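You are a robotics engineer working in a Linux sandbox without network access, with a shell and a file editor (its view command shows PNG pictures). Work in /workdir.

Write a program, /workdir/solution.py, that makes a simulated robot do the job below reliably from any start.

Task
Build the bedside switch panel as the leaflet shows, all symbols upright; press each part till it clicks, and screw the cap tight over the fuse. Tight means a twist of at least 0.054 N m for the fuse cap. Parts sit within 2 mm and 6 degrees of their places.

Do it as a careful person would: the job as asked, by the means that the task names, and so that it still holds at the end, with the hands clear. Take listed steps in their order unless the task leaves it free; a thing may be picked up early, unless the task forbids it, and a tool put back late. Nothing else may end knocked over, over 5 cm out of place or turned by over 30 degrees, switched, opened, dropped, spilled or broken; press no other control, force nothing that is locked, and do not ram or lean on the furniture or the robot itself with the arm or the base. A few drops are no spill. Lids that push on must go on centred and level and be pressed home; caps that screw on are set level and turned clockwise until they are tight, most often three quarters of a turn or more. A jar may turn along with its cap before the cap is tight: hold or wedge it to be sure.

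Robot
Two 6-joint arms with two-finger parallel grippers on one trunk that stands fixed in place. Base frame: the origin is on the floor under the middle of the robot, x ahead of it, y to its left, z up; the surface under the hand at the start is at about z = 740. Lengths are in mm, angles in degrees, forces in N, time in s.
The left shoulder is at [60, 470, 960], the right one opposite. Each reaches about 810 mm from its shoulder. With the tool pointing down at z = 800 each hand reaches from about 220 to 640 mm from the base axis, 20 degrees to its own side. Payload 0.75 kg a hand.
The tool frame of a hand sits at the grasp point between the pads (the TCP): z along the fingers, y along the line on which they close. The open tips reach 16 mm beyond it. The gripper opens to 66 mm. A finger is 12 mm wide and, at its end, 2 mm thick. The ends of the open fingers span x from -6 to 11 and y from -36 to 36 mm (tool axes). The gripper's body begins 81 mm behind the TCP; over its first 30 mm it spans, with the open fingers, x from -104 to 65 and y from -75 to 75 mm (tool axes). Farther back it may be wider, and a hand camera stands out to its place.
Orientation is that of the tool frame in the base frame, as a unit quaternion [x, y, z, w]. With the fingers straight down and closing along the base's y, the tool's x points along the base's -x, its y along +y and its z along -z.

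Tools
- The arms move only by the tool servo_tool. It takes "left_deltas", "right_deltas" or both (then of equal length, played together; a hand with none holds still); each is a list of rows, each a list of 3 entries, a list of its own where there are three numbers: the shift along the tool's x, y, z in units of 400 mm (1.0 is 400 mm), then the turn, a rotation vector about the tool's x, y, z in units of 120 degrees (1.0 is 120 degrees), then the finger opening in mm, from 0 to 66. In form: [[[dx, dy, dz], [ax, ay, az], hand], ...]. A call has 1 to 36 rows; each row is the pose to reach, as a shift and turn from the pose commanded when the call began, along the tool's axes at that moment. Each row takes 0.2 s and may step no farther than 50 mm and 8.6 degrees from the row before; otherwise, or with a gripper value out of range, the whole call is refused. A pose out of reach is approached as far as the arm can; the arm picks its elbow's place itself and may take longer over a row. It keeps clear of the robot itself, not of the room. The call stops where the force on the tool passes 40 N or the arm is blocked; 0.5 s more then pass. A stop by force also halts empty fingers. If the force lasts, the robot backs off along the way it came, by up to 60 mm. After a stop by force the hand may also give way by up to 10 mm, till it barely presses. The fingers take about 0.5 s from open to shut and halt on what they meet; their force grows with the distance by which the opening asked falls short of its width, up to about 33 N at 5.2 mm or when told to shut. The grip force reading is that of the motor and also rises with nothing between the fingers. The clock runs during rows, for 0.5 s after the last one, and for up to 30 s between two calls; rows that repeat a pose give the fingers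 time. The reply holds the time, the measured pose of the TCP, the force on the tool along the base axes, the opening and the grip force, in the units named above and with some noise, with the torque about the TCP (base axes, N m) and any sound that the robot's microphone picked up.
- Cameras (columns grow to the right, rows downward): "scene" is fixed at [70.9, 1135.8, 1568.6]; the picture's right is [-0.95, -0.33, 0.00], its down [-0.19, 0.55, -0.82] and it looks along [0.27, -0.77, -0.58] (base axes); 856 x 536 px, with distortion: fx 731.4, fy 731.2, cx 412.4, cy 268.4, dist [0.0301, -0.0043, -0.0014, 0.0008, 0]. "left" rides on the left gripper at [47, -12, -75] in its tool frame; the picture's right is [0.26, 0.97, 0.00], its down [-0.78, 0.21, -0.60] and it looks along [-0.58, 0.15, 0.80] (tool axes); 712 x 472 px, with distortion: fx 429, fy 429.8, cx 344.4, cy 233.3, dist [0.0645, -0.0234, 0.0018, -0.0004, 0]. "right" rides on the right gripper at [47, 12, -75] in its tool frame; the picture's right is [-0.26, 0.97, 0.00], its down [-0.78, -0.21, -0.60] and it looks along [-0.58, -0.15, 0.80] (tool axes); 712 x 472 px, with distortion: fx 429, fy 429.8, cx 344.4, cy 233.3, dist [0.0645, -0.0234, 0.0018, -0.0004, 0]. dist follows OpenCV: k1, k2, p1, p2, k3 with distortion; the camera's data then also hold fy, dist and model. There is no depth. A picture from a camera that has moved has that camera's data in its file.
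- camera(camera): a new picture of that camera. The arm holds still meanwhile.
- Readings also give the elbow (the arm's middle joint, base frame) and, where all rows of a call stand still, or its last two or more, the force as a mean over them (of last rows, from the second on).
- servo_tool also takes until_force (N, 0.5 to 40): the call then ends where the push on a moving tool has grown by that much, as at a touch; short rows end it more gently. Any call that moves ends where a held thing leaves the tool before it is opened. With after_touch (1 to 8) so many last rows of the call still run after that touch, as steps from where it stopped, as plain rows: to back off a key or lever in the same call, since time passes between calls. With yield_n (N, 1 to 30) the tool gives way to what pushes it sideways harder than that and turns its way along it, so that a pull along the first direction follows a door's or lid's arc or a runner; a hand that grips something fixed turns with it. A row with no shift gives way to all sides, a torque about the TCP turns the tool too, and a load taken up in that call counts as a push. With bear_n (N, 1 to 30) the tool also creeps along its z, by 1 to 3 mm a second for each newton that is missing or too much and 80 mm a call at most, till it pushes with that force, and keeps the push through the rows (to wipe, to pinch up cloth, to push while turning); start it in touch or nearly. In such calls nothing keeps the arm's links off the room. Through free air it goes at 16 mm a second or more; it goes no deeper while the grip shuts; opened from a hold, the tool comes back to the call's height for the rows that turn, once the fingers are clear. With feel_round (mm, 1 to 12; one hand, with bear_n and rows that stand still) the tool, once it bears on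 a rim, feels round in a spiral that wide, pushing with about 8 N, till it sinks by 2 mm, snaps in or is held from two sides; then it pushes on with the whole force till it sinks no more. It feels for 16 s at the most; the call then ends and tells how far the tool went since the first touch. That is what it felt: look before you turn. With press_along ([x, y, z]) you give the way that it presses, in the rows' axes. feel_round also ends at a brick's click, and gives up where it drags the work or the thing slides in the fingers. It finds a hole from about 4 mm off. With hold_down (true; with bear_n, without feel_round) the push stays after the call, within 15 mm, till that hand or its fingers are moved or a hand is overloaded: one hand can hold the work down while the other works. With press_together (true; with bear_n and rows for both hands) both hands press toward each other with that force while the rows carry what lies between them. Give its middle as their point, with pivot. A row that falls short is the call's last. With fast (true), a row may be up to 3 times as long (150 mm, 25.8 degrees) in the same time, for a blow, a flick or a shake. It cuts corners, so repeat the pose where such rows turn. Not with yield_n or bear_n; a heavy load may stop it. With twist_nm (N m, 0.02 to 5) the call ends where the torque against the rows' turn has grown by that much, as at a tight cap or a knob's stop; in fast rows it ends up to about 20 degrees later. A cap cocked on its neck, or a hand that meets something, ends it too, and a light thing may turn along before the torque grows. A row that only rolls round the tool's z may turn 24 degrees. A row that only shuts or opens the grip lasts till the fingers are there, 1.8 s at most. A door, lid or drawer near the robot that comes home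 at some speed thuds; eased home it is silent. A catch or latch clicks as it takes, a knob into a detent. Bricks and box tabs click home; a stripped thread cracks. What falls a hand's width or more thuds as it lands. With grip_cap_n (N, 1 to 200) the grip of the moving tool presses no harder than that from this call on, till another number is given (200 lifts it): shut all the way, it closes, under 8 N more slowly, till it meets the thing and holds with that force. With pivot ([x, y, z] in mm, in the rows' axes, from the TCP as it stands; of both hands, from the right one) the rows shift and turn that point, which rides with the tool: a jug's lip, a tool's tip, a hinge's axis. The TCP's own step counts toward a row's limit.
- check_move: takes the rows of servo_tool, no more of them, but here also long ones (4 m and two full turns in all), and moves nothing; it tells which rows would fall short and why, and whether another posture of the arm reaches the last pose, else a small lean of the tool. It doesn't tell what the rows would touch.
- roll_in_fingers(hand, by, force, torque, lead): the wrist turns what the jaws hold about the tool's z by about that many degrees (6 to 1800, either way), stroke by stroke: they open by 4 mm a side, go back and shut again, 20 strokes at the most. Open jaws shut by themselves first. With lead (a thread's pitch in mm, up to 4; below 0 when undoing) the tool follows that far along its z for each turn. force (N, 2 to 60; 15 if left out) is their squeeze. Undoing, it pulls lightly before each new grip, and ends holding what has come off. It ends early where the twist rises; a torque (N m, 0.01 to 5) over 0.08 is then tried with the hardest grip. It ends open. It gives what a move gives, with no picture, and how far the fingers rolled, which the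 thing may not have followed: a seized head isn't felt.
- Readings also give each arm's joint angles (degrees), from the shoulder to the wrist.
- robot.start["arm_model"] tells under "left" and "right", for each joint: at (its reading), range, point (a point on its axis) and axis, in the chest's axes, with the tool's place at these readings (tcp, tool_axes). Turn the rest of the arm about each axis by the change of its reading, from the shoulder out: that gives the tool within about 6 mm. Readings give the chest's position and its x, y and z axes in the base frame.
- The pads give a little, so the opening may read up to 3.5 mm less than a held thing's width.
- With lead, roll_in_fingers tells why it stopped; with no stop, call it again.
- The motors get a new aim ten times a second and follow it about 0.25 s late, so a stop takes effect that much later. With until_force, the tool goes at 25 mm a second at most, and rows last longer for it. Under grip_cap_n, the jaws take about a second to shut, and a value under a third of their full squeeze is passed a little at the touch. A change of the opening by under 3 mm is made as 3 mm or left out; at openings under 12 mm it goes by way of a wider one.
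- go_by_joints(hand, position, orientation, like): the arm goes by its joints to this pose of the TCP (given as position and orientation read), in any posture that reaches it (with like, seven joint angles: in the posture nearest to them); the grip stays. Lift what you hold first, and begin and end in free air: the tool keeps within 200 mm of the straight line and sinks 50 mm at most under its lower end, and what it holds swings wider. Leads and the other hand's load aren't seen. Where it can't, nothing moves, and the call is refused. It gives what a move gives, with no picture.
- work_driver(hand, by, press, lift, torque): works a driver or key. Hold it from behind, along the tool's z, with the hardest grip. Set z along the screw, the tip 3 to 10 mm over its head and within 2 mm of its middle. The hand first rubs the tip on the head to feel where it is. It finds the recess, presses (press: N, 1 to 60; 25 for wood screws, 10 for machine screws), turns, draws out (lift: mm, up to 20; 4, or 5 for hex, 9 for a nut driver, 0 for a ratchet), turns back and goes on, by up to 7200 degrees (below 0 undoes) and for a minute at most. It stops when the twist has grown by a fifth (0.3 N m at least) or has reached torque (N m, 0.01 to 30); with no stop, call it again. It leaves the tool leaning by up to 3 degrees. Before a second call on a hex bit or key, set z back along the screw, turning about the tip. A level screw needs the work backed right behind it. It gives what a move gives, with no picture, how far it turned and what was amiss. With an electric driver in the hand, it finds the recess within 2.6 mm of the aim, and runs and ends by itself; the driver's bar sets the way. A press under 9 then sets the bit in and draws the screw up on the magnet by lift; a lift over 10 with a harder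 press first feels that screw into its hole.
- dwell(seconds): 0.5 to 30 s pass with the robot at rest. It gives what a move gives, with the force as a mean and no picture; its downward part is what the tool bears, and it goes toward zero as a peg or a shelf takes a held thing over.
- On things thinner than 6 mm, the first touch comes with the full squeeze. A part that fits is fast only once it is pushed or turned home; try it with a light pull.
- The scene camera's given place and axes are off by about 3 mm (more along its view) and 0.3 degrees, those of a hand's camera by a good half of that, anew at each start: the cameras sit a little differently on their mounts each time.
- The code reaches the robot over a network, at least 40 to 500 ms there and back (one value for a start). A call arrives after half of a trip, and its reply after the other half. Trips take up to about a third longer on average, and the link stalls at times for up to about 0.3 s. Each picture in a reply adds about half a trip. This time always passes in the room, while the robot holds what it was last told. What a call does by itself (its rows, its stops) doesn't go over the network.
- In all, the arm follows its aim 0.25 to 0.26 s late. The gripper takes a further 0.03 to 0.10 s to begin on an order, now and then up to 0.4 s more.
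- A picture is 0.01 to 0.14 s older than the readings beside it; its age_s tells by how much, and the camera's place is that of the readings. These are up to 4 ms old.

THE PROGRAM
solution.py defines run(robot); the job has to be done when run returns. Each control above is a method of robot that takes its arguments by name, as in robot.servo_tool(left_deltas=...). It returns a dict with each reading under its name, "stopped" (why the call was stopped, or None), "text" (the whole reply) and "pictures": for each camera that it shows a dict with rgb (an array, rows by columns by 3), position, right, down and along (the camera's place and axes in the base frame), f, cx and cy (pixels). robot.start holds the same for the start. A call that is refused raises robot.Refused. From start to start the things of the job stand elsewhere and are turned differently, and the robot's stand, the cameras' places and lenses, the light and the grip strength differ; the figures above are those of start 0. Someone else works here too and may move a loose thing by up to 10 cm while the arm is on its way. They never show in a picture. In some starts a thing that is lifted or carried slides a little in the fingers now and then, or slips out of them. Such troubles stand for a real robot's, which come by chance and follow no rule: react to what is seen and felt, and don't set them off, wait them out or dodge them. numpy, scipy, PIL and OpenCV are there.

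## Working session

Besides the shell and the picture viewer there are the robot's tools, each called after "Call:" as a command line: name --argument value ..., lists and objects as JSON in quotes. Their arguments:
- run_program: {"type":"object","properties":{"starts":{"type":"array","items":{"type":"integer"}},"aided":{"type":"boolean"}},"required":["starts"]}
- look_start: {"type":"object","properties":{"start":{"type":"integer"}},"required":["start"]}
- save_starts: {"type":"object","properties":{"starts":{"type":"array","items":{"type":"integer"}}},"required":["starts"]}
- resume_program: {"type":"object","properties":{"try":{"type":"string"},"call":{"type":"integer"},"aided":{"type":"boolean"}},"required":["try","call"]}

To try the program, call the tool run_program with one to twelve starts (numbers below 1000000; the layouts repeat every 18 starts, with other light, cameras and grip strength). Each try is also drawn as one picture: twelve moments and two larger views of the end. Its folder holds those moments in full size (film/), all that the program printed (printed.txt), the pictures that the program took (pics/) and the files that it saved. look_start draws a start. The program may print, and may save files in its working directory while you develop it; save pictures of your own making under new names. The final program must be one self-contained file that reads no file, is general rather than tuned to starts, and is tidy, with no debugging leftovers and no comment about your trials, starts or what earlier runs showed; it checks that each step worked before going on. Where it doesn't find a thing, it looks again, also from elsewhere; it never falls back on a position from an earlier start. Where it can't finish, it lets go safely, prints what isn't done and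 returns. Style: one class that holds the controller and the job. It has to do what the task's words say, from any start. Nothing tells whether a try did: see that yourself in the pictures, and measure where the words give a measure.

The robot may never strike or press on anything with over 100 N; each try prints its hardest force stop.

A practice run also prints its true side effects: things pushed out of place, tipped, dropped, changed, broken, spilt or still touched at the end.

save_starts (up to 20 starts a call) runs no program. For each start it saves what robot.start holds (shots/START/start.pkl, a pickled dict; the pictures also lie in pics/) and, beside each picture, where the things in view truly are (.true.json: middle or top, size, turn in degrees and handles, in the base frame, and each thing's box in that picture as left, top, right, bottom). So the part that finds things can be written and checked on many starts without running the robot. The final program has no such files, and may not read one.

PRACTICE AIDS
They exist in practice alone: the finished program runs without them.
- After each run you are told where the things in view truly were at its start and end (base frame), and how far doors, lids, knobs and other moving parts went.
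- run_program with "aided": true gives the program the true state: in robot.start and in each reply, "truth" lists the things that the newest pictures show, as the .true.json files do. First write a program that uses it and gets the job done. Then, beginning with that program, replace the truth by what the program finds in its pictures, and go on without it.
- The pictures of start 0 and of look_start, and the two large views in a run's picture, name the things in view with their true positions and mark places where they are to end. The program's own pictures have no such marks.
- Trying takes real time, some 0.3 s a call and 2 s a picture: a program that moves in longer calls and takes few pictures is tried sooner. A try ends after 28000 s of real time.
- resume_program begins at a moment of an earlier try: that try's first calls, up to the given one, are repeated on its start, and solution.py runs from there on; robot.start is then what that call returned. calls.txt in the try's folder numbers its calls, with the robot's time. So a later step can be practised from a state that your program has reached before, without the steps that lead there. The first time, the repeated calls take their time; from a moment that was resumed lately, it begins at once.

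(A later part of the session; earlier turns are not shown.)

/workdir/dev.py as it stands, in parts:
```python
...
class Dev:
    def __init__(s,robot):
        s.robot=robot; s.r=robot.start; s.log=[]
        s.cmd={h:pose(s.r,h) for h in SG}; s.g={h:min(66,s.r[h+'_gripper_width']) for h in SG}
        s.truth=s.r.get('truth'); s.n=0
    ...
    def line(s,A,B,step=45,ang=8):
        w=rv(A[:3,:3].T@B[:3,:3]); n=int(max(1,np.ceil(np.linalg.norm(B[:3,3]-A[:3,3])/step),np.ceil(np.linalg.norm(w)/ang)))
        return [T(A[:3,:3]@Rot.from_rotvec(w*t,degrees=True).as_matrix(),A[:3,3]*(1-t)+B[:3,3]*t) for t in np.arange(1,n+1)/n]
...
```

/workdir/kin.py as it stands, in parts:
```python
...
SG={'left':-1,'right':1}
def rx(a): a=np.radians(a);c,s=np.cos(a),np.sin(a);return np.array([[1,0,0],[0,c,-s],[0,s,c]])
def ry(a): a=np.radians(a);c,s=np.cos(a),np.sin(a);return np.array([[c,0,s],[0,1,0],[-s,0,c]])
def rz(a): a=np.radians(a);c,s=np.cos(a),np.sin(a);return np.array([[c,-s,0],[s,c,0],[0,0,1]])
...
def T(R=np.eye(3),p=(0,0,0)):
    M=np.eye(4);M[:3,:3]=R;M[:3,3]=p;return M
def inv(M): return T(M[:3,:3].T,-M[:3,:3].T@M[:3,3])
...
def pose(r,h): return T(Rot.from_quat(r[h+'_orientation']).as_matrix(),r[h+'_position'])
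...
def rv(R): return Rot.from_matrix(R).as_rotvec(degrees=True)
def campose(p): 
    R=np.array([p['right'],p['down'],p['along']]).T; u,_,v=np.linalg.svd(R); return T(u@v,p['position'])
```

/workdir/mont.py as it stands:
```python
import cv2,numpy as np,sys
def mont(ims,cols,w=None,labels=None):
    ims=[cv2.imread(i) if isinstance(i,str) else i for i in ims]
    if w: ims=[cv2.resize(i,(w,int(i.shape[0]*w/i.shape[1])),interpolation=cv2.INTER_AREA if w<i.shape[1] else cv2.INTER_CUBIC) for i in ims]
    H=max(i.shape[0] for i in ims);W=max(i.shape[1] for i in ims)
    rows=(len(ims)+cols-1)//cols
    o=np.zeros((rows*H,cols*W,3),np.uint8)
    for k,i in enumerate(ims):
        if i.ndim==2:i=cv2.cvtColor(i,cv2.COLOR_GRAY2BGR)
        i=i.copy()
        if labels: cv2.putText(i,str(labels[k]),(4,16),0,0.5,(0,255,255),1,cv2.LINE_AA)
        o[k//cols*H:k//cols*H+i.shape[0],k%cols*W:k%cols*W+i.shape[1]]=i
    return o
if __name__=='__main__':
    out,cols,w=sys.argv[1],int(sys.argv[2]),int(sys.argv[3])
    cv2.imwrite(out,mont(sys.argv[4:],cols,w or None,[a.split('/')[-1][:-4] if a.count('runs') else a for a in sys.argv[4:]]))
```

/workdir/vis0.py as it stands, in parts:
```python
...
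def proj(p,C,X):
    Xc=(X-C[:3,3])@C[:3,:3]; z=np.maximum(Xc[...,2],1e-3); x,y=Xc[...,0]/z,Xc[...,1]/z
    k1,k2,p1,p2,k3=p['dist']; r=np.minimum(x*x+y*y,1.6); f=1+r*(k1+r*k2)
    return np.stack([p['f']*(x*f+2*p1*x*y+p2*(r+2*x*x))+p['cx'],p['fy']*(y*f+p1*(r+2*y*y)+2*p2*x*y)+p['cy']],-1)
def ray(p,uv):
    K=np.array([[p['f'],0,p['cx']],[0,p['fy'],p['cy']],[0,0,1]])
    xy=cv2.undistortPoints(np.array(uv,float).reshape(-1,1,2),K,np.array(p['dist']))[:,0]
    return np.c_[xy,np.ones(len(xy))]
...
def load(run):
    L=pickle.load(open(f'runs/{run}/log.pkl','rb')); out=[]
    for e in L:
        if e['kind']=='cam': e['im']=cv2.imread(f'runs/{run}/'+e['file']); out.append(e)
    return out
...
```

View /workdir/v/a.png

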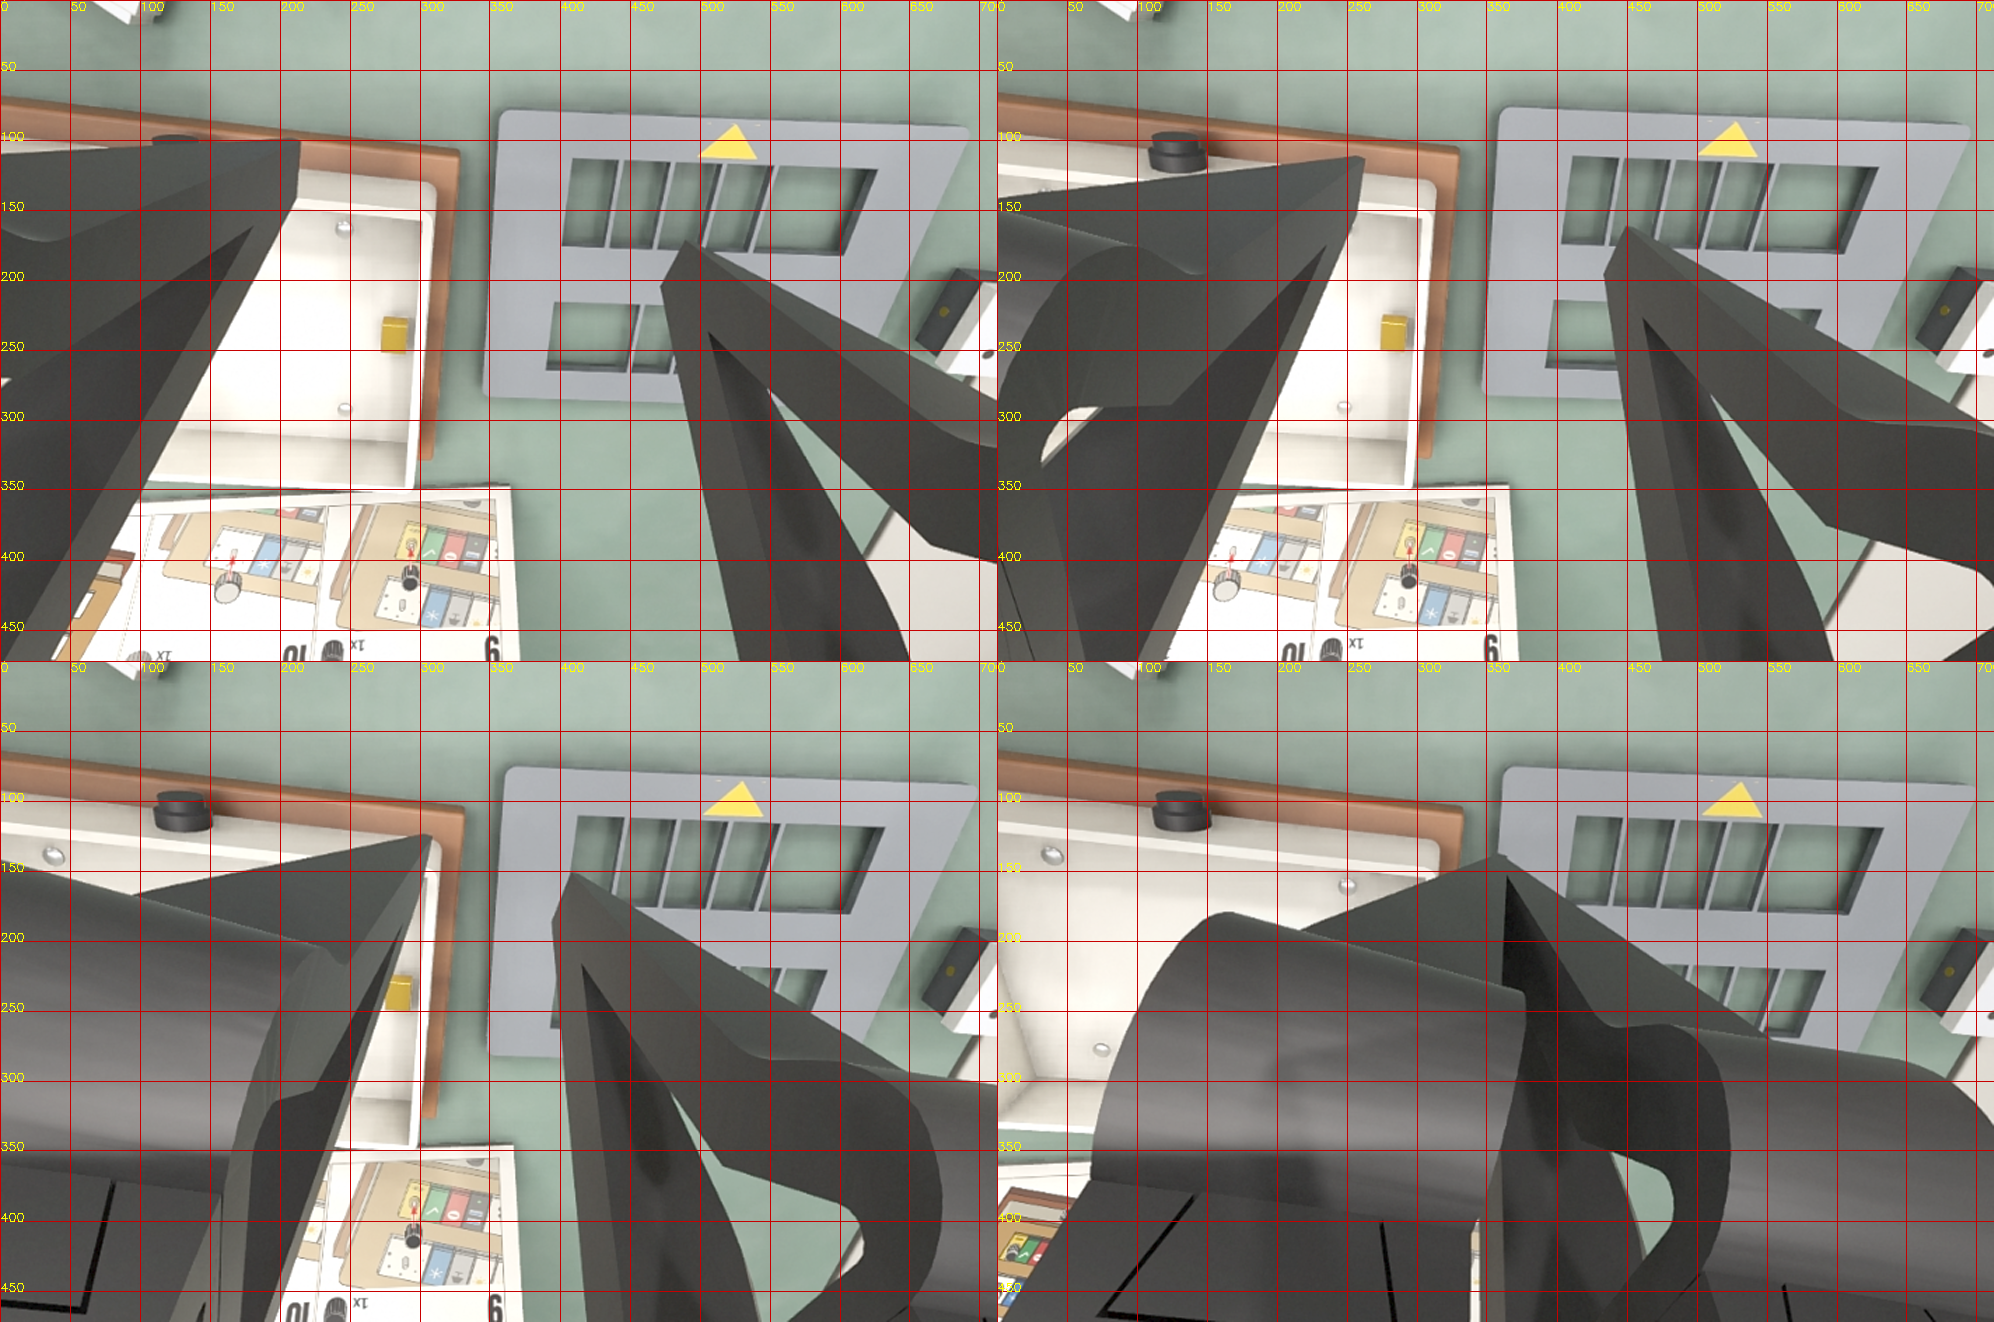

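```bash
cd /workdir; python3 - <<'E'
from vis0 import *
L2=load('005_start10')
# nominal mount from mean of readings
for h in SG:
    Cs=[inv(pose(e['r'],h))@campose(e['pic']) for e in L2 if e['h']==h]
    print(h,np.round(np.median(Cs,0),4))
C=np.median([inv(pose(e['r'],'left'))@campose(e['pic']) for e in L2 if e['h']=='left'],0)
p=L2[63]['pic']
def onplane(uv,y):
    r=ray(p,uv)@C[:3,:3].T; return np.round(C[:3,3]+r*((y-C[1,3])/r[:,1:2]),1)
print('g66 neg',onplane([(214,101),(213,141),(20,472),(180,162),(0,272),(35,172)],-33))
print('g66 pos',onplane([(489,172),(472,204),(528,472),(507,238),(665,390)],33))
print('g45 pos',onplane([(450,161),(434,195),(475,472),(462,228),(594,375),(610,298),(700,408)],22.5))
print('g24 pos',onplane([(409,152),(395,185),(421,472),(416,218),(516,360),(535,281),(620,297),(660,330),(673,390),(660,450)],12))
print('g0 pos',onplane([(432,260),(490,264),(520,310),(524,360),(505,430)],0))
def tri(obs,sgn):
    A=[];b=[]
    for g,uv in obs:
        r=(ray(p,[uv])@C[:3,:3].T)[0]; r/=np.linalg.norm(r); Pm=np.eye(3)-np.outer(r,r); A.append(Pm); b.append(Pm@(C[:3,3]-[0,sgn*g/2,0]))
    return np.round(np.linalg.lstsq(np.vstack(A),np.hstack(b),rcond=None)[0],1)
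print(tri([(66,(489,172)),(45,(450,161)),(24,(409,152)),(0,(362,139))],1))
print(tri([(66,(472,204)),(45,(434,195)),(24,(395,185))],1))
print(tri([(66,(214,101)),(45,(262,112)),(24,(308,124)),(0,(362,139))],-1))
print(tri([(66,(665,390)),(45,(594,375)),(24,(516,360)),(0,(418,342))],1))
print(tri([(24,(650,293)),(0,(553,269))],1),tri([(24,(96,167)),(0,(216,193)),(45,(15,148))],-1))
print(tri([(24,(82,372)),(0,(275,401))],-1),tri([(24,(158,380)),(0,(345,400))],-1))
E
```

```text
left [[ 2.55300e-01 -7.75700e-01 -5.77000e-01  4.72522e+01]
 [ 9.66900e-01  2.04900e-01  1.52400e-01 -1.23770e+01]
 [ 1.00000e-04 -5.96600e-01  8.02500e-01 -7.46695e+01]
 [ 0.00000e+00  0.00000e+00  0.00000e+00  1.00000e+00]]
right [[-2.56800e-01 -7.75500e-01 -5.76700e-01  4.77489e+01]
 [ 9.66500e-01 -2.06000e-01 -1.53200e-01  1.27665e+01]
 [ 2.00000e-04 -5.96500e-01  8.02600e-01 -7.45980e+01]
 [ 0.00000e+00  0.00000e+00  0.00000e+00  1.00000e+00]]
g66 neg [[  4.4 -33.   26.4]
 [ -7.3 -33.   29. ]
 [ -7.7 -33.  -52. ]
 [  1.8 -33.    0.2]
 [ 17.4 -33.  -48.1]
 [ 23.2 -33.  -41.8]]
g66 pos [[  8.5  33.   15.4]
 [ -0.7  33.   15.4]
 [-13.3  33.  -42. ]
 [  4.4  33.   -4.9]
 [ 14.6  33.  -45.6]]
g45 pos [[  9.5  22.5  14. ]
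 [ -0.   22.5  14.2]
 [-11.   22.5 -44.4]
 [  5.3  22.5  -6.4]
 [ 16.3  22.5 -46.9]
 [ 22.9  22.5 -42.2]
 [ 23.8  22.5 -54.9]]
g24 pos [[ 10.3  12.   11.5]
 [  1.2  12.   12.4]
 [ -6.4  12.  -47.8]
 [  6.9  12.   -9.1]
 [ 18.4  12.  -48.8]
 [ 24.9  12.  -44.7]
 [ 30.9  12.  -52.5]
 [ 31.8  12.  -56.2]
 [ 30.1  12.  -59.3]
 [ 27.2  12.  -61.3]]
g0 pos [[ 27.7   0.  -48.5]
 [ 33.5   0.  -55.6]
 [ 34.2   0.  -59.8]
 [ 33.1   0.  -61.9]
 [ 30.1  -0.  -63.6]]
[ 6.5  2.7 20.8]
[-2.7  2.  19.4]
[ 8.6  1.8 16.7]
[ 10.2   6.6 -41.5]
[ 22.4  17.8 -38.8] [ 16.4 -21.  -29. ]
[ 20.8 -10.2 -58. ] [ 21.6  -5.6 -58.1]
```

```bash
cd /workdir; cat > fit0.py <<'E'
from vis0 import *
from scipy.spatial import ConvexHull
Z=np.array([0,0,1.])
def rrect(w,h,r=0,cx=0,cy=0):
    if r==0: return np.array([[-1,-1],[1,-1],[1,1],[-1,1]])*[w/2,h/2]+[cx,cy]
    o=[]
    for k,(sx,sy) in enumerate([(-1,-1),(1,-1),(1,1),(-1,1)]):
        for a in np.radians(180+90*k+np.array([0,45,90])): o.append([cx+sx*(w/2-r)+r*np.cos(a),cy+sy*(h/2-r)+r*np.sin(a)])
    return np.array(o)
class Shape:
    def __init__(s): s.seg=[]; s.blocks=[]
    def edge(s,a,b,n1,n2,conc=False,tag=''): s.seg.append((np.array(a,float),np.array(b,float),np.array(n1,float),np.array(n2,float),conc,tag))
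    def ring(s,o,z,up,hole=False,conc=False,tag='',minlen=6):
        for a,b in zip(o,np.roll(o,-1,0)):
            t=b-a; L=np.linalg.norm(t); n=np.array([t[1],-t[0],0])/L*(-1 if hole else 1)
            if L>minlen: s.edge([*a,z],[*b,z],Z*up,n,conc,tag)
    def block(s,lo,hi): s.blocks.append((lo,hi))
    def done(s,counts=None,step=6):
        s.counts=counts or [max(1,int(np.linalg.norm(b-a)/step)) for a,b,*_ in s.seg]
        P,Tn,N1,N2,Cc,Id=[],[],[],[],[],[]
        for k,((a,b,n1,n2,c,tag),n) in enumerate(zip(s.seg,s.counts)):
            for t in (np.arange(n)+.5)/n: P.append(a+(b-a)*t);Tn.append((b-a)/np.linalg.norm(b-a));N1.append(n1);N2.append(n2);Cc.append(c);Id.append(k)
        s.P,s.Tn,s.N1,s.N2,s.Cc,s.Id=map(np.array,(P,Tn,N1,N2,Cc,Id)); s.B=np.array(s.blocks,float); return s
    def visible(s,eye):
        v=eye-s.P; v/=np.linalg.norm(v,axis=1)[:,None]; a,b=(v*s.N1).sum(1),(v*s.N2).sum(1)
        m=np.where(s.Cc,(a>.05)&(b>.05),(a>.05)|(b>.05))
        lo=(s.B[None,:,0]+.15-s.P[:,None])/v[:,None]; hi=(s.B[None,:,1]-.15-s.P[:,None])/v[:,None]
        t0=np.minimum(lo,hi).max(2); t1=np.maximum(lo,hi).min(2)
        return m&~((t1>np.maximum(t0,.3))).any(1)
FING=np.array([[-7,0,20],[10,0,20],[-7,4,20],[10,4,20],[-20,0,-55],[26,0,-42],[-20,22,-55],[26,22,-40]],float)
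def fmask(p,h,g):
    from dev import CAM
    m=np.ones((472,712),np.uint8)
    for sg in (-1,1):
        for V in (FING,np.array([[x,y,z] for x,z in((10,-45),(28,-42),(35,-52),(33,-62),(15,-62)) for y in (0,26)],float)):
            X=(V+[0,g/2-1.5,0])*[1,sg,1]
            Xc=(X-CAM[h][:3,3])@CAM[h][:3,:3]; uv=Xc[:,:2]/Xc[:,2:]*p['f']+[p['cx'],p['cy']]
            cv2.fillConvexPoly(m,cv2.convexHull(uv.astype(np.int32)),0)
    return cv2.erode(m,np.ones((9,9),np.uint8))
def prep(e):
    im=e['im'].astype(np.float32); e['f']=cv2.GaussianBlur(im,(0,0),.6)
    e['mask']=fmask(e['pic'],e['h'],e['r'][e['h']+'_gripper_width']) if e['h']!='scene' else np.ones(im.shape[:2],np.uint8)
    b=cv2.GaussianBlur(np.sqrt(im+10),(0,0),2); e['gx'],e['gy']=cv2.Sobel(b,-1,1,0)/8,cv2.Sobel(b,-1,0,1)/8
def points(e,C,sh,M):
    v=sh.visible((inv(M)@C)[:3,3]); X=sh.P@M[:3,:3].T+M[:3,3]; uv=proj(e['pic'],C,X)
    t=proj(e['pic'],C,X+sh.Tn@M[:3,:3].T*.2)-uv; t/=np.linalg.norm(t,axis=1)[:,None]+1e-9
    H,W=e['mask'].shape
    v&=(uv[:,0]>6)&(uv[:,0]<W-7)&(uv[:,1]>6)&(uv[:,1]<H-7)&(((X-C[:3,3])@C[:3,2])>20)
    i=np.where(v)[0]; i=i[e['mask'][uv[i,1].astype(int),uv[i,0].astype(int)]>0]
    return i,X[i],uv[i],t[i]
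def coarse(e,C,objs,R=56,rolls=(-6,-4,-2,0,2,4,6)):
    G=np.array([np.linalg.norm(e['gx']*np.cos(a)+e['gy']*np.sin(a),axis=2) for a in np.arange(12)*np.pi/12]); G=G/(G+.1); G-=G.mean(0)*.8; G*=e['mask']
    G=np.pad(G,((0,0),(R,R),(R,R))); best=(-1e9,)
    for ro in rolls:
        C1=C@T(rz(ro)); S=0
        for sh,M in objs:
            i,X,uv,t=points(e,C1,sh,M); k=np.round(np.arctan2(t[:,0],-t[:,1])/np.pi*12).astype(int)%12
            for (u,v),kk in zip(uv.astype(int),k): S=S+G[kk,v:v+2*R+1:2,u:u+2*R+1:2]
        j=np.unravel_index(S.argmax(),S.shape)
        if S.max()>best[0]: best=(S.max(),C1,j[1]*2-R,j[0]*2-R)
    _,C1,du,dv=best; f=e['pic']['f']*1.08
    return C1@T(ry(-np.degrees(du/f))@rx(np.degrees(dv/f)))
def measure(e,uv,t,sig):
    R=int(np.ceil(2.5*sig))+2; d=np.arange(-R,R+.1,.5); n=np.c_[-t[:,1],t[:,0]]
    pr=0
    for k in (-2,0,2):
        q=(uv[:,None]+d[None,:,None]*n[:,None]+k*t[:,None]).astype(np.float32); pr=pr+cv2.remap(e['f'],q[...,0],q[...,1],cv2.INTER_LINEAR)/3
    g=np.linalg.norm(pr[:,2:]-pr[:,:-2],axis=2); d=d[1:-1]
    pk=(g[:,1:-1]>=g[:,2:])&(g[:,1:-1]>g[:,:-2]); s=np.where(pk,g[:,1:-1]/(g[:,1:-1]+8)*np.exp(-d[1:-1]**2/2/(1.3*sig)**2),0)
    j=s.argmax(1)+1; r=np.arange(len(j)); a,b,c=g[r,j-1],g[r,j],g[r,j+1]
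    off=d[j]+.25*(a-c)/np.minimum(a-2*b+c,-1e-6)
    w=np.where(s.max(1)>0,b**2/(b**2+36),0)
    return n,np.clip(off,-R,R),w
def ex(x): return T(Rot.from_rotvec(x[3:]).as_matrix(),x[:3])
def refine(e,C,objs,sigs=(6,6,5,4,3,3,2,2,1.5,1,1)):
    for sig in sigs:
        D=[points(e,C,sh,M) for sh,M in objs]; X,uv,t=[np.vstack([d[k] for d in D]) for k in (1,2,3)]
        n,off,w=measure(e,uv,t,sig)
        J=np.array([((proj(e['pic'],C@ex(np.eye(6)[k]*1e-4),X)-uv)*n).sum(1)/1e-4 for k in range(6)]).T
        x=np.zeros(6)
        for it in range(4):
            ww=w/(1+((off-J@x)/(.6*sig))**2)
            x=np.linalg.solve(J.T@(J*ww[:,None])+np.diag([.01]*3+[100]*3)*sig,J.T@(ww*off))
        C=C@ex(x)
    return C,(w*(np.abs(off)<1)).mean(),len(w)
def draw(e,C,objs,s=1):
    im=cv2.resize(e['im'],None,fx=s,fy=s,interpolation=cv2.INTER_CUBIC)
    for sh,M in objs:
        i,X,uv,t=points(e,C,sh,M)
        for u,tt in zip((uv+.5)*s-.5,t): cv2.line(im,tuple(np.round((u-tt*2)*16).astype(int)),tuple(np.round((u+tt*2)*16).astype(int)),(255,0,255),1,cv2.LINE_AA,4)
    return im
def frame(q):
    s=Shape(); top=q['ft']
    s.ring(rrect(198,148,5),top,1,tag='out'); s.ring(rrect(198,148,5),top-q['fth'],-1,tag='outb')
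    for sg in (-1,1):
        for k in range(5):
            cx,w=((k-2.5)*q['pitch'],q['ww']) if k<4 else (2*q['pitch'],q['wide'])
            o=rrect(w,q['wl'],0,sg*cx,sg*q['row']); s.ring(o,top,1,True,tag='win'); s.ring(o,top-q['wth'],-1,True,tag='winb')
            s.block([sg*(cx+w/2) if sg>0 else -(cx+w/2)-2,sg*q['row']-25,top-q['wth']],[sg*(cx+w/2)+2 if sg>0 else -(cx+w/2),sg*q['row']+25,top])
        e=q['row']+q['wl']/2
        s.block([-97,e if sg>0 else -74,top-q['wth']],[97,74 if sg>0 else -e,top]); x=2.5*q['pitch']+q['ww']/2
        s.block([x if sg>0 else -99,-70,top-q['wth']],[99 if sg>0 else -x,70,top])
    e=q['row']-q['wl']/2; s.block([-97,-e,top-q['wth']],[97,e,top])
    return s
def base(q):
    s=Shape()
    s.ring(rrect(q['bw'],q['bh'],5),q['bt'],1,tag='rim'); s.ring(rrect(q['bw']-2*q['wall'],q['bh']-2*q['wall']),q['bt'],1,True,tag='rimi')
    s.ring(rrect(q['bw'],q['bh'],5),q['pt'],1,conc=True,tag='foot'); s.ring(rrect(q['pw'],q['ph'],4,0,q['py']),q['pt']-.6,1,tag='pl'); s.ring(rrect(q['pw'],q['ph'],4,0,q['py']),0,-1,tag='plb')
    s.ring(rrect(q['bw']-2*q['wall'],q['bh']-2*q['wall']),q['fl'],1,True,True,tag='floor')
    w,h,t=q['bw']/2,q['bh']/2,q['wall']
    s.block([-w,-h+2,q['pt']],[-w+t,h-2,q['bt']]);s.block([w-t,-h+2,q['pt']],[w,h-2,q['bt']]);s.block([-w+2,-h,q['pt']],[w-2,-h+t,q['bt']]);s.block([-w+2,h-t,q['pt']],[w-2,h,q['bt']])
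    s.block([-q['pw']/2,q['py']-q['ph']/2,0],[q['pw']/2,q['py']+q['ph']/2,q['pt']-.6]); s.block([-10,-h-13,20],[10,-h,42])
    return s
def cover(q):
    s=Shape(); top=q['ct']
    s.ring(rrect(206,156,7),top,1,tag='out'); s.ring(rrect(206,156,7),0,-1,tag='outb')
    for sg in (-1,1):
        o=rrect(q['cw'],q['cl'],0,0,sg*q['crow']); s.ring(o,top,1,True,tag='win'); s.ring(o,top-q['cth'],-1,True,tag='winb')
        e=q['crow']+q['cl']/2; s.block([-100,e if sg>0 else -78,top-q['cth']],[100,78 if sg>0 else -e,top]); x=q['cw']/2
        s.block([x if sg>0 else -103,-74,top-q['cth']],[103 if sg>0 else -x,74,top])
    e=q['crow']-q['cl']/2; s.block([-97,-e,top-q['cth']],[97,e,top])
    return s
Q=dict(ft=11,fth=6,wth=6,pitch=23,ww=20.5,wide=43.5,wl=41,row=34,bw=198,bh=148,bt=52,wall=4,pt=12,pw=216,ph=172,py=-3,fl=15,ct=10,cw=139,cl=46,crow=34,cth=5)
E
python3 - <<'E'
from fit0 import *
from mont import mont
L=load('004_start10')
MF=T(rz(-88),[496,383,740]);MB=T(rz(-92),[526,156,740])@T(p=[0,3,0]);MC=T(rz(-82),[515,-134,740])
F,B,Cv=frame(Q).done(),base(Q).done(),cover(Q).done()
ims=[]
for k,e in enumerate(L[:42]):
    prep(e); objs=[(F,MF)] if k<14 else [(B,MB)] if k<28 else [(Cv,MC)]
    C0=campose(e['pic']); C=coarse(e,C0,objs); C,sc,n=refine(e,C,objs); e['C']=C
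    print(k,round(sc,2),n,np.round(C[:3,3]-C0[:3,3],1),np.round(rv(C[:3,:3]@C0[:3,:3].T),1))
    ims.append(draw(e,C,objs))
cv2.imwrite('v/a.png',mont([ims[i] for i in (1,3,6,16,20,27,28,30,33)],3,660))
pickle.dump([e['C'] for e in L[:42]],open('C004.pkl','wb'))
E
```

```text
0 0.6 351 [ 5.2 11.7  1.4] [0.1 2.8 1.8]
1 0.71 329 [ 6.4 -3.2  1.6] [1.4 3.  1.4]
2 0.66 372 [3.5 0.6 3.9] [0.1 1.9 0.1]
3 0.76 358 [ 5.1 -1.5  8.1] [1.8 3.2 2.3]
4 0.7 348 [ 4.2 -1.5 10.5] [1.  4.  1.8]
5 0.61 375 [ 8.9 -5.2  2. ] [0.8 3.3 0.7]
6 0.61 331 [ 8.4 -0.1  1.7] [0.9 3.2 1.8]
7 0.69 377 [ 4.6 -2.  -1.2] [1.2 2.2 0.4]
8 0.55 385 [12.8 -4.5 11.2] [-0.2  4.3  0.2]
9 0.67 358 [ 6.  13.   1.8] [-0.7  3.   2. ]
10 0.73 405 [ 4.3  0.8 -1.4] [-2.7  1.7  0. ]
11 0.63 387 [ 2.8  6.9 -7.7] [-3.3  2.6  0.5]
12 0.73 380 [ 2.6 -0.1  0.6] [-3.   1.7  0.3]
13 0.6 367 [ 6.9 -2.8 12.9] [0.4 4.5 1.2]
14 0.61 166 [ 0.9 -2.2 -1. ] [1.5 1.6 0.1]
15 0.61 226 [2.6 3.5 4.6] [0.8 2.6 0.1]
16 0.54 240 [ 2.   2.7 -4.2] [1.3 1.6 0.9]
17 0.65 330 [18.1  3.8  9.8] [-0.1  5.5 -0.7]
18 0.71 163 [ 0.7  2.8 -0.4] [ 1.2  1.6 -0.1]
19 0.66 295 [ 3.  -4.7 21.6] [2.8 4.8 1.6]
20 0.76 346 [6.3 8.2 1.4] [0.5 2.6 1.1]
21 0.68 337 [21.5  0.1  6.1] [ 1.3  6.  -0.7]
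22 0.53 209 [ 1.7 -0.9  1.7] [ 0.8  1.5 -0.9]
23 0.65 156 [11.6 -4.6  0. ] [ 3.4  4.  -0.6]
24 0.87 241 [24.1  4.2 15.8] [ 0.1  6.7 -1. ]
25 0.64 296 [14.7  1.5 15.5] [ 0.8  5.1 -0.6]
26 0.56 202 [ -0.3 -21.6  16.7] [7.5 1.9 0.5]
27 0.47 246 [ 0.7 10.7  8.7] [-0.3  2.9 -0.4]
28 0.58 239 [ 0.  -4.5 -0.5] [ 3.7 -0.5  2.3]
29 0.69 282 [-0.3 -4.7  0.3] [ 2.8 -3.5 -0.1]
30 0.63 273 [-1.4 -3.6 -0.9] [ 3.9 -2.3  1.3]
31 0.69 255 [-4.5 -1.3  1.4] [ 3.2 -3.2  0.6]
32 0.57 209 [ 3.6 -4.9  2.4] [ 4.1 -0.7  1.6]
33 0.73 251 [-6.   1.4  3.8] [ 3.1 -0.8  1.7]
34 0.81 259 [-9.7 -4.3  8.3] [ 3.  -0.3  2.3]
35 0.57 212 [ 0.2 -0.1  3.4] [ 2.1 -2.9 -0. ]
36 0.6 205 [-2.7 -2.8  1.1] [ 4.  -1.3  2.1]
37 0.69 295 [-0.2 -4.5 -6. ] [ 4.6 -1.8  1.8]
38 0.67 275 [-1.7 -5.  -5.4] [ 4.7 -2.2  1.7]
39 0.53 231 [-6.9 -1.3  1.2] [ 3.4 -0.   2.7]
40 0.6 240 [ 0.3 -4.8  0.4] [ 3.1 -1.   0.6]
41 0.62 254 [-1.1  0.2  8.4] [ 0.1 -4.1 -0.3]
```

View /workdir/v/a.png

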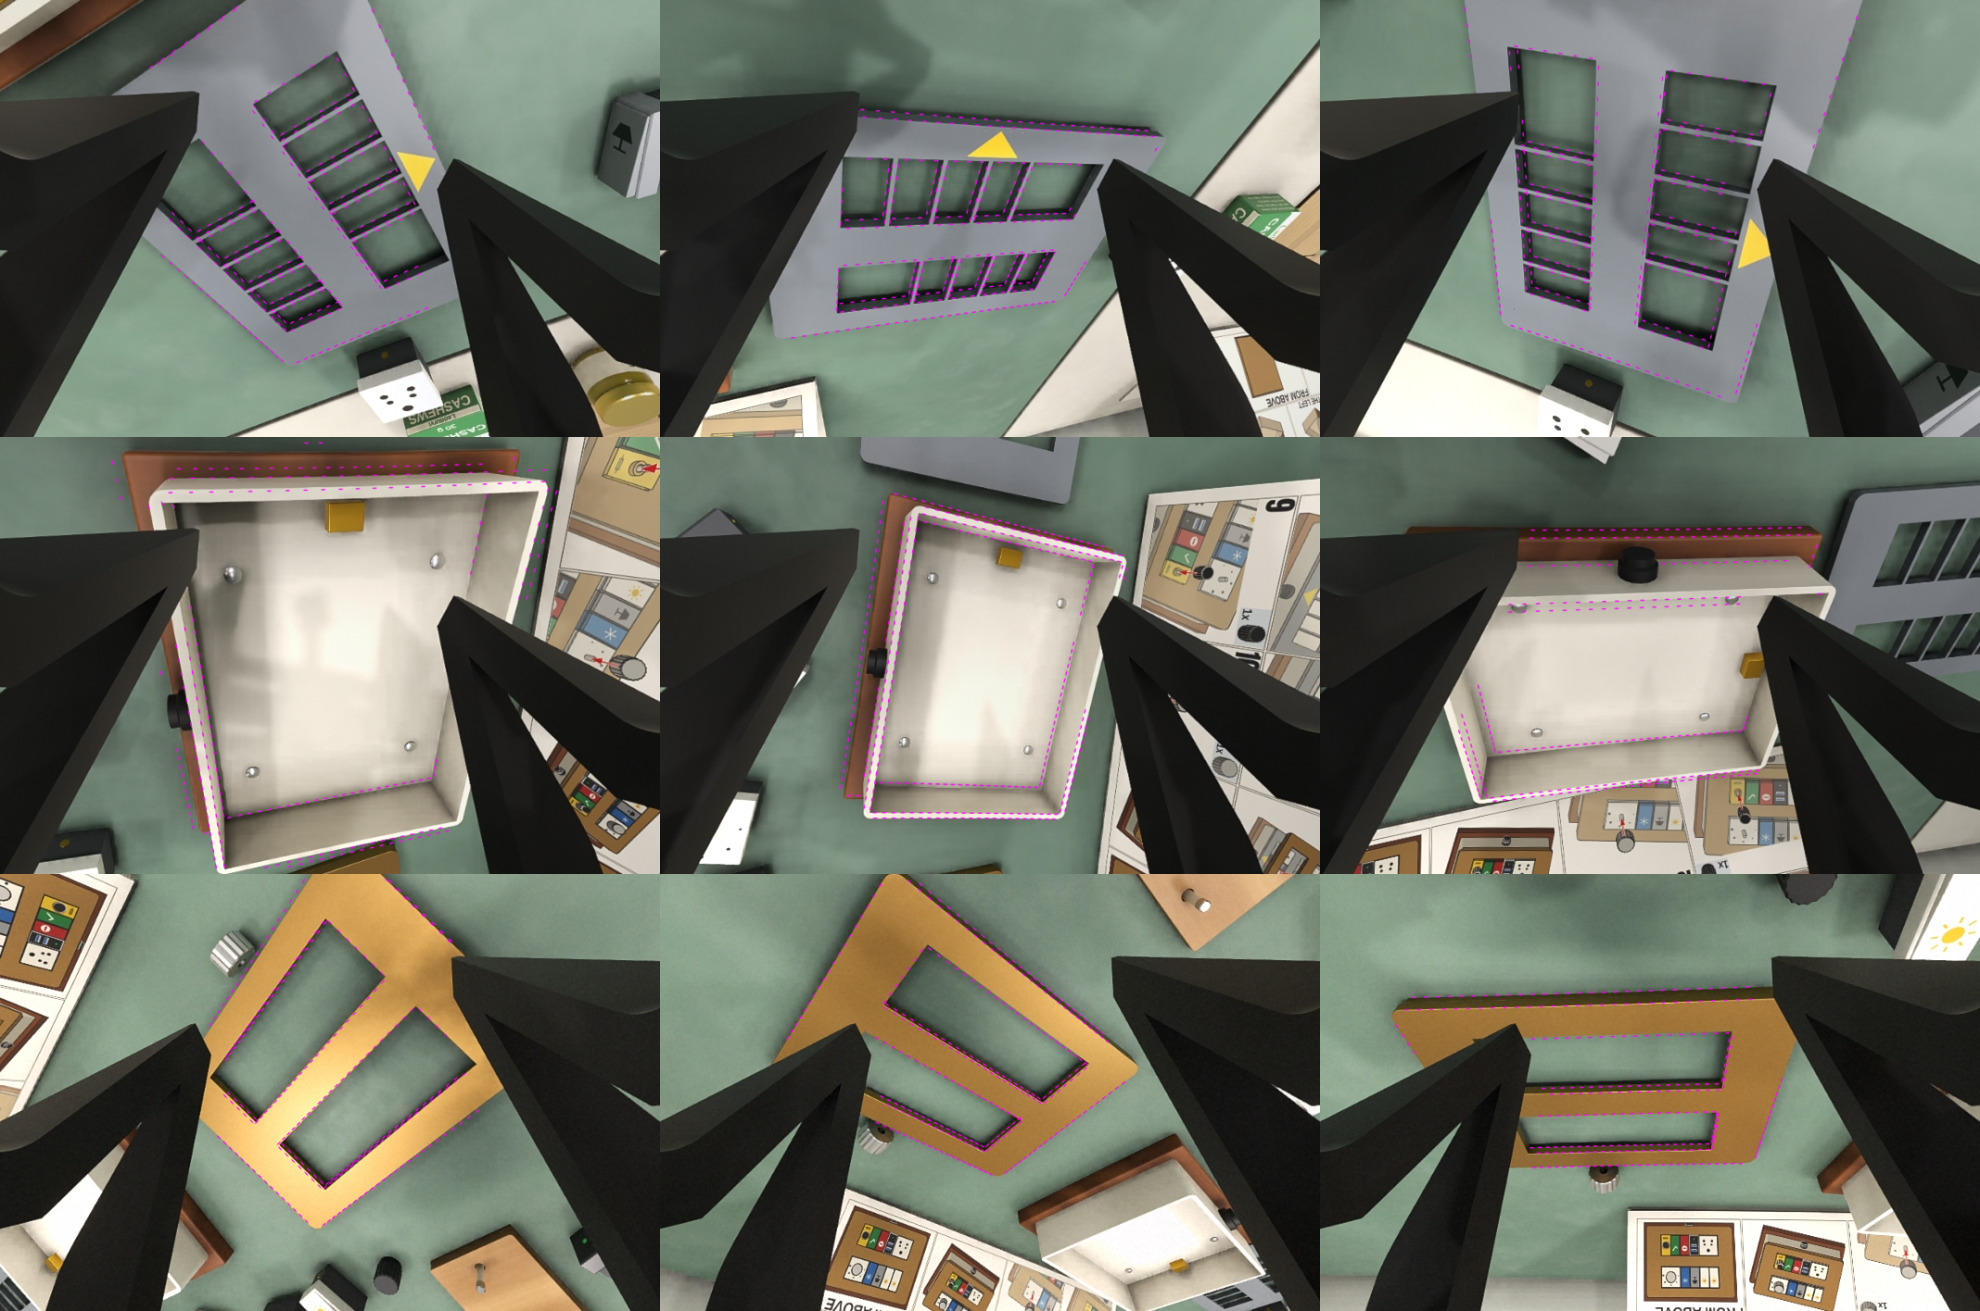

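```bash
cd /workdir; cat >> fit0.py <<'E'
def bundle(es,fn,q,keys,sigs=(5,5,4,4,3,3,2,2,1.5,1.5,1,1,1),step=6):
    "es: entries with C and M (object pose); camera poses free"
    q=dict(q)
    for sig in sigs:
        sh=fn(q).done(step=step); dP=[(fn({**q,k:q[k]+.01}).done(sh.counts).P-sh.P)/.01 for k in keys]
        rows=[]
        for e in es:
            C,M=e['C'],e['M']; i,X,uv,t=points(e,C,sh,M); n,off,w=measure(e,uv,t,sig)
            J=np.array([((proj(e['pic'],C@ex(np.eye(6)[k]*1e-4),X)-uv)*n).sum(1)/1e-4 for k in range(6)]).T
            K=np.array([((proj(e['pic'],C,X+d[i]@M[:3,:3].T*.01)-uv)*n).sum(1)/.01 for d in dP]).T
            rows.append([J,K,off,w,np.zeros(6),i])
        y=np.zeros(len(keys))
        for it in range(4):
            A=np.eye(len(keys))*.5;b=np.zeros(len(keys));S=[]
            for J,K,off,w,x,i in rows:
                ww=w/(1+((off-J@x-K@y)/(.7*sig))**2); Hi=np.linalg.inv(J.T@(J*ww[:,None])+np.diag([.01]*3+[100]*3)); JK=J.T@(K*ww[:,None]); Jr=J.T@(ww*off)
                A+=K.T@(K*ww[:,None])-JK.T@Hi@JK; b+=K.T@(ww*off)-JK.T@Hi@Jr; S.append((Hi,JK,Jr))
            y=np.linalg.solve(A,b)
            for r,(Hi,JK,Jr) in zip(rows,S): r[4]=Hi@(Jr-JK@y)
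        for k,v in zip(keys,y): q[k]+=v
        for e,r in zip(es,rows): e['C']=e['C']@ex(r[4])
    print({k:round(float(q[k]),2) for k in keys},np.round([(r[3]*(abs(r[2])<1)).mean() for r in rows],2))
    tags=np.array([s[5] for s in sh.seg])[sh.Id]; off=np.hstack([r[2] for r in rows]); tg=np.hstack([tags[r[5]] for r in rows]); w=np.hstack([r[3] for r in rows])
    print({str(t):(round(float(np.median(off[tg==t])),2),round(float(np.median(abs(off[tg==t]))),2),round(float(w[tg==t].mean()),2)) for t in set(tg)})
    return q
E
python3 - <<'E'
from fit0 import *
from mont import mont
L=load('004_start10')[:42]
MF=T(rz(-88),[496,383,740]);MB=T(rz(-92),[526,156,740])@T(p=[0,3,0]);MC=T(rz(-82),[515,-134,740])
for k,(e,C) in enumerate(zip(L,pickle.load(open('C004.pkl','rb')))): prep(e);e['C']=C;e['M']=MF if k<14 else MB if k<28 else MC
q=bundle(L[:14],frame,Q,['fth','wth','pitch','ww','wide','wl','row'])
q=bundle(L[28:],cover,q,['ct','cw','cl','crow','cth'])
q.update(bw=196,bh=146,py=0,ph=166,fl=15)
MB=T(rz(-92),[526,156,740])@T(p=[0,3,0])
for rep in range(2):
  for e in L[14:28]:
    objs=[(base(q).done(),MB)]; e['C']=refine(e,coarse(e,campose(e['pic']),objs),objs)[0]
  q=bundle(L[14:28],base,q,['bw','bh','bt','wall','pt','ph','py','fl'],(8,8,7,6,5,5,4,4,3,3,2,2,1.5,1.5,1,1))
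pickle.dump([e['C'] for e in L[:42]],open('C004.pkl','wb')); pickle.dump(q,open('q.pkl','wb'))
sh=lambda k:(frame if k<14 else base if k<28 else cover)(q).done()
cv2.imwrite('v/a.png',mont([draw(L[i],L[i]['C'],[(sh(i),L[i]['M'])]) for i in (3,15,16,19,20,27)],3,660))
E
```

```text
{'fth': -0.0, 'wth': 0.04, 'pitch': 22.52, 'ww': 20.37, 'wide': 42.87, 'wl': 40.96, 'row': 35.05} [0.98 0.98 0.98 0.98 0.98 0.98 0.98 0.99 0.99 0.99 0.99 0.99 0.99 0.98]
{'outb': (0.01, 0.04, 0.99), 'winb': (0.0, 0.05, 0.99), 'win': (-0.02, 0.06, 0.99), 'out': (0.01, 0.05, 0.96)}
{'ct': 9.58, 'cw': 136.97, 'cl': 46.54, 'crow': 35.03, 'cth': 0.13} [0.99 0.97 0.98 0.97 0.97 0.98 0.98 0.98 0.99 0.98 0.97 0.99 0.97 0.84]
{'outb': (0.05, 0.13, 0.91), 'winb': (0.03, 0.1, 0.99), 'win': (-0.07, 0.15, 0.98), 'out': (0.01, 0.11, 0.97)}
{'bw': 204.26, 'bh': 152.36, 'bt': 52.16, 'wall': 4.03, 'pt': 15.51, 'ph': 172.69, 'py': -1.53, 'fl': 18.05} [0.78 0.81 0.63 0.73 0.78 0.94 0.94 0.9  0.89 0.8  0.87 0.96 0.87 0.64]
{'foot': (-0.13, 0.28, 0.94), 'pl': (-0.01, 0.36, 0.81), 'plb': (-0.02, 0.45, 0.82), 'rimi': (-0.03, 0.18, 0.95), 'rim': (0.06, 0.16, 0.94), 'floor': (0.03, 0.22, 0.91)}
{'bw': 214.42, 'bh': 157.3, 'bt': 54.2, 'wall': 4.26, 'pt': 16.31, 'ph': 178.0, 'py': -2.14, 'fl': 19.25} [0.89 0.6  0.73 0.75 0.88 0.94 0.76 0.71 0.81 0.62 0.9  0.96 0.91 0.92]
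{'foot': (0.06, 0.23, 0.96), 'pl': (-0.04, 0.37, 0.89), 'plb': (0.13, 0.28, 0.9), 'rimi': (-0.0, 0.17, 0.91), 'rim': (0.04, 0.2, 0.89), 'floor': (-0.03, 0.23, 0.91)}
```

View /workdir/v/a.png

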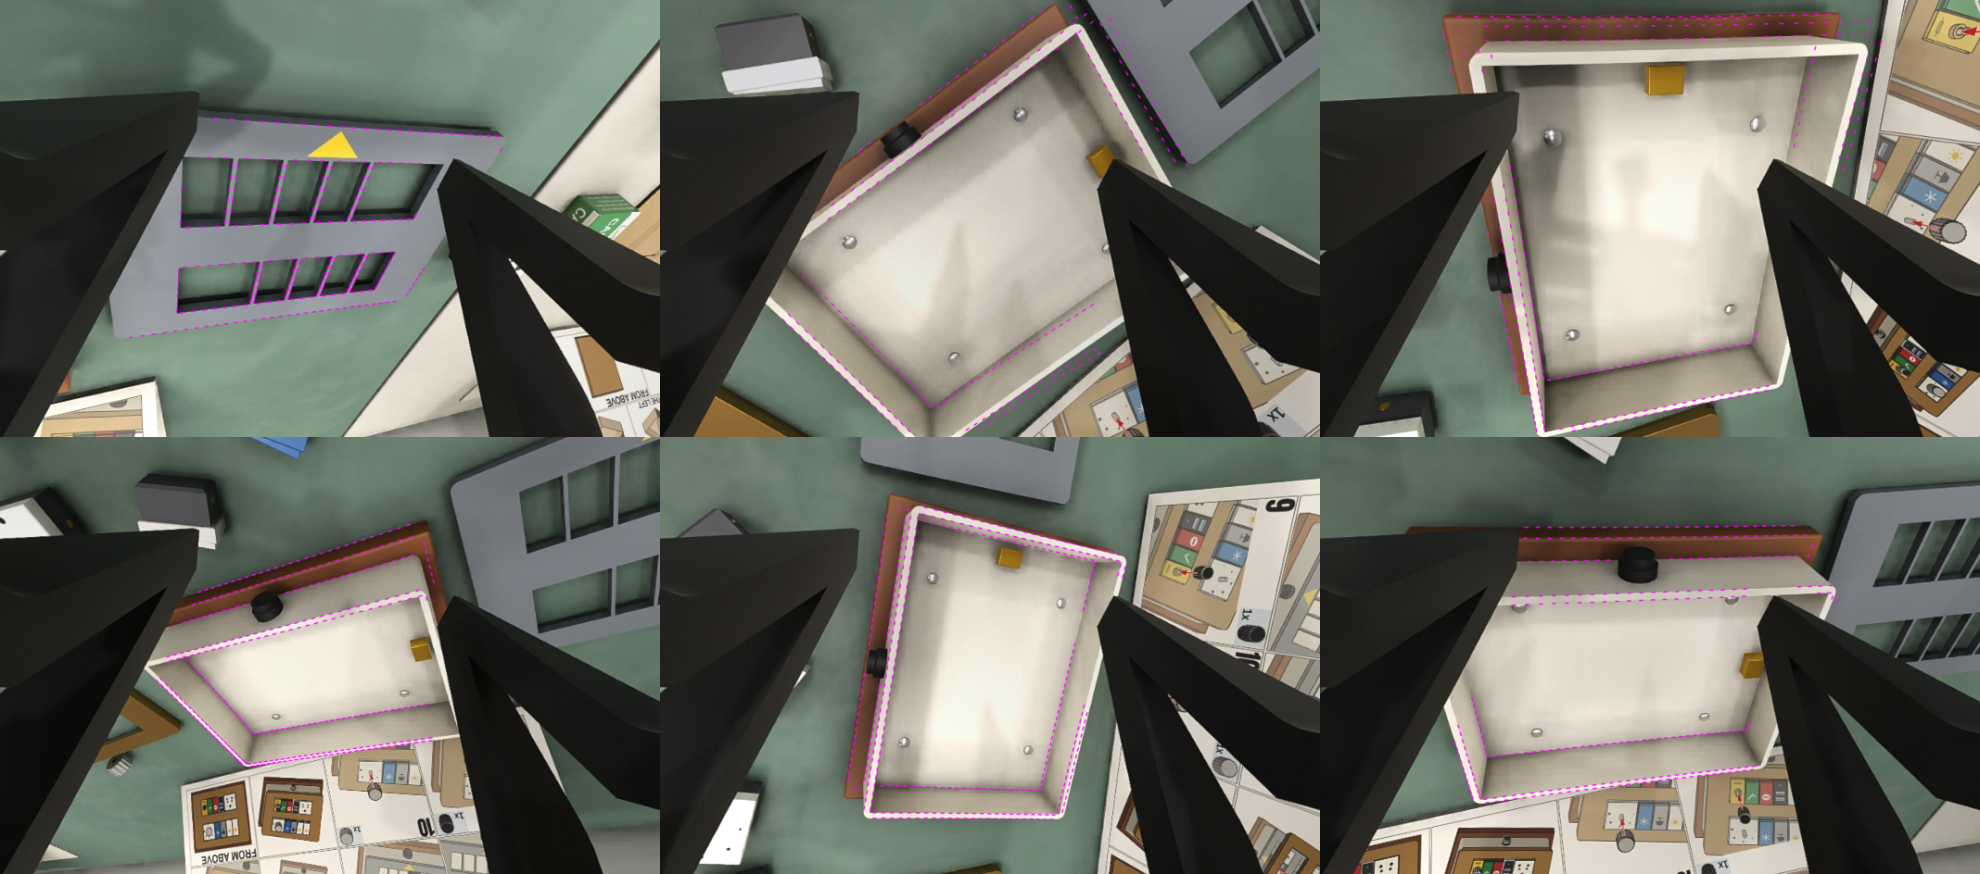

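```bash
cd /workdir; python3 - <<'E'
from fit0 import *
from mont import mont
L=load('004_start10')[:42]
MF=T(rz(-88),[496,383,740]);MB=T(rz(-92),[526,156,740])@T(p=[0,3,0]);MC=T(rz(-82),[515,-134,740])
for k,(e,C) in enumerate(zip(L,pickle.load(open('C004.pkl','rb')))): prep(e);e['C']=C;e['M']=MF if k<14 else MB if k<28 else MC
q=pickle.load(open('q.pkl','rb'))
q.update(fth=5,wth=5,cth=4)
q=bundle(L[:14],frame,q,['fth','wth','pitch','ww','wide','wl','row'],(2,2,1.5,1.5,1,1,1))
q=bundle(L[28:],cover,q,['ct','cw','cl','crow','cth'],(1.5,1.5,1,1,1))
q.update(bw=192,bh=142,py=0,ph=166,fl=15,bt=52,pt=12,wall=3.5)
for rep in range(2):
  for e in L[14:28]:
    objs=[(base(q).done(),MB)]; e['C']=refine(e,coarse(e,campose(e['pic']),objs),objs)[0]
  q=bundle(L[14:28],base,q,['bw','bh','wall','pt','ph','py','fl'],(4,4,3,3,2,2,1.5,1.5,1,1))
pickle.dump([e['C'] for e in L[:42]],open('C004.pkl','wb')); pickle.dump(q,open('q.pkl','wb'))
sh=lambda k:(frame if k<14 else base if k<28 else cover)(q).done()
cv2.imwrite('v/a.png',mont([draw(L[i],L[i]['C'],[(sh(i),L[i]['M'])]) for i in (3,15,16,19,20,27)],3,660))
E
```

```text
{'fth': 5.57, 'wth': 5.61, 'pitch': 22.52, 'ww': 20.36, 'wide': 42.87, 'wl': 40.99, 'row': 35.05} [0.94 0.93 0.93 0.93 0.9  0.89 0.93 0.93 0.87 0.89 0.94 0.88 0.88 0.85]
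{'win': (-0.02, 0.07, 0.99), 'winb': (0.01, 0.11, 0.85), 'outb': (0.01, 0.19, 0.79), 'out': (0.01, 0.06, 0.96)}
{'ct': 9.57, 'cw': 136.92, 'cl': 46.56, 'crow': 35.01, 'cth': 5.58} [0.92 0.93 0.9  0.87 0.92 0.93 0.95 0.95 0.86 0.87 0.82 0.89 0.83 0.71]
{'win': (-0.06, 0.15, 0.98), 'winb': (0.02, 0.18, 0.87), 'outb': (0.05, 0.12, 0.91), 'out': (0.02, 0.11, 0.97)}
{'bw': 198.22, 'bh': 148.15, 'wall': 3.95, 'pt': 15.51, 'ph': 172.23, 'py': 0.07, 'fl': 18.65} [0.78 0.58 0.7  0.68 0.82 0.95 0.69 0.89 0.92 0.85 0.58 0.88 0.73 0.56]
{'foot': (0.01, 0.29, 0.94), 'plb': (0.04, 0.31, 0.76), 'floor': (0.02, 0.42, 0.87), 'rim': (0.05, 0.26, 0.96), 'rimi': (0.0, 0.29, 0.93), 'pl': (-0.07, 0.41, 0.86)}
{'bw': 198.93, 'bh': 148.62, 'wall': 3.98, 'pt': 15.87, 'ph': 171.84, 'py': -0.31, 'fl': 18.85} [0.83 0.9  0.71 0.96 0.82 0.95 0.94 0.91 0.83 0.62 0.93 0.9  0.7  0.8 ]
{'foot': (-0.08, 0.15, 0.84), 'plb': (0.04, 0.34, 0.86), 'floor': (-0.03, 0.16, 0.9), 'rim': (0.05, 0.16, 0.95), 'rimi': (-0.02, 0.16, 0.95), 'pl': (0.05, 0.36, 0.8)}
```

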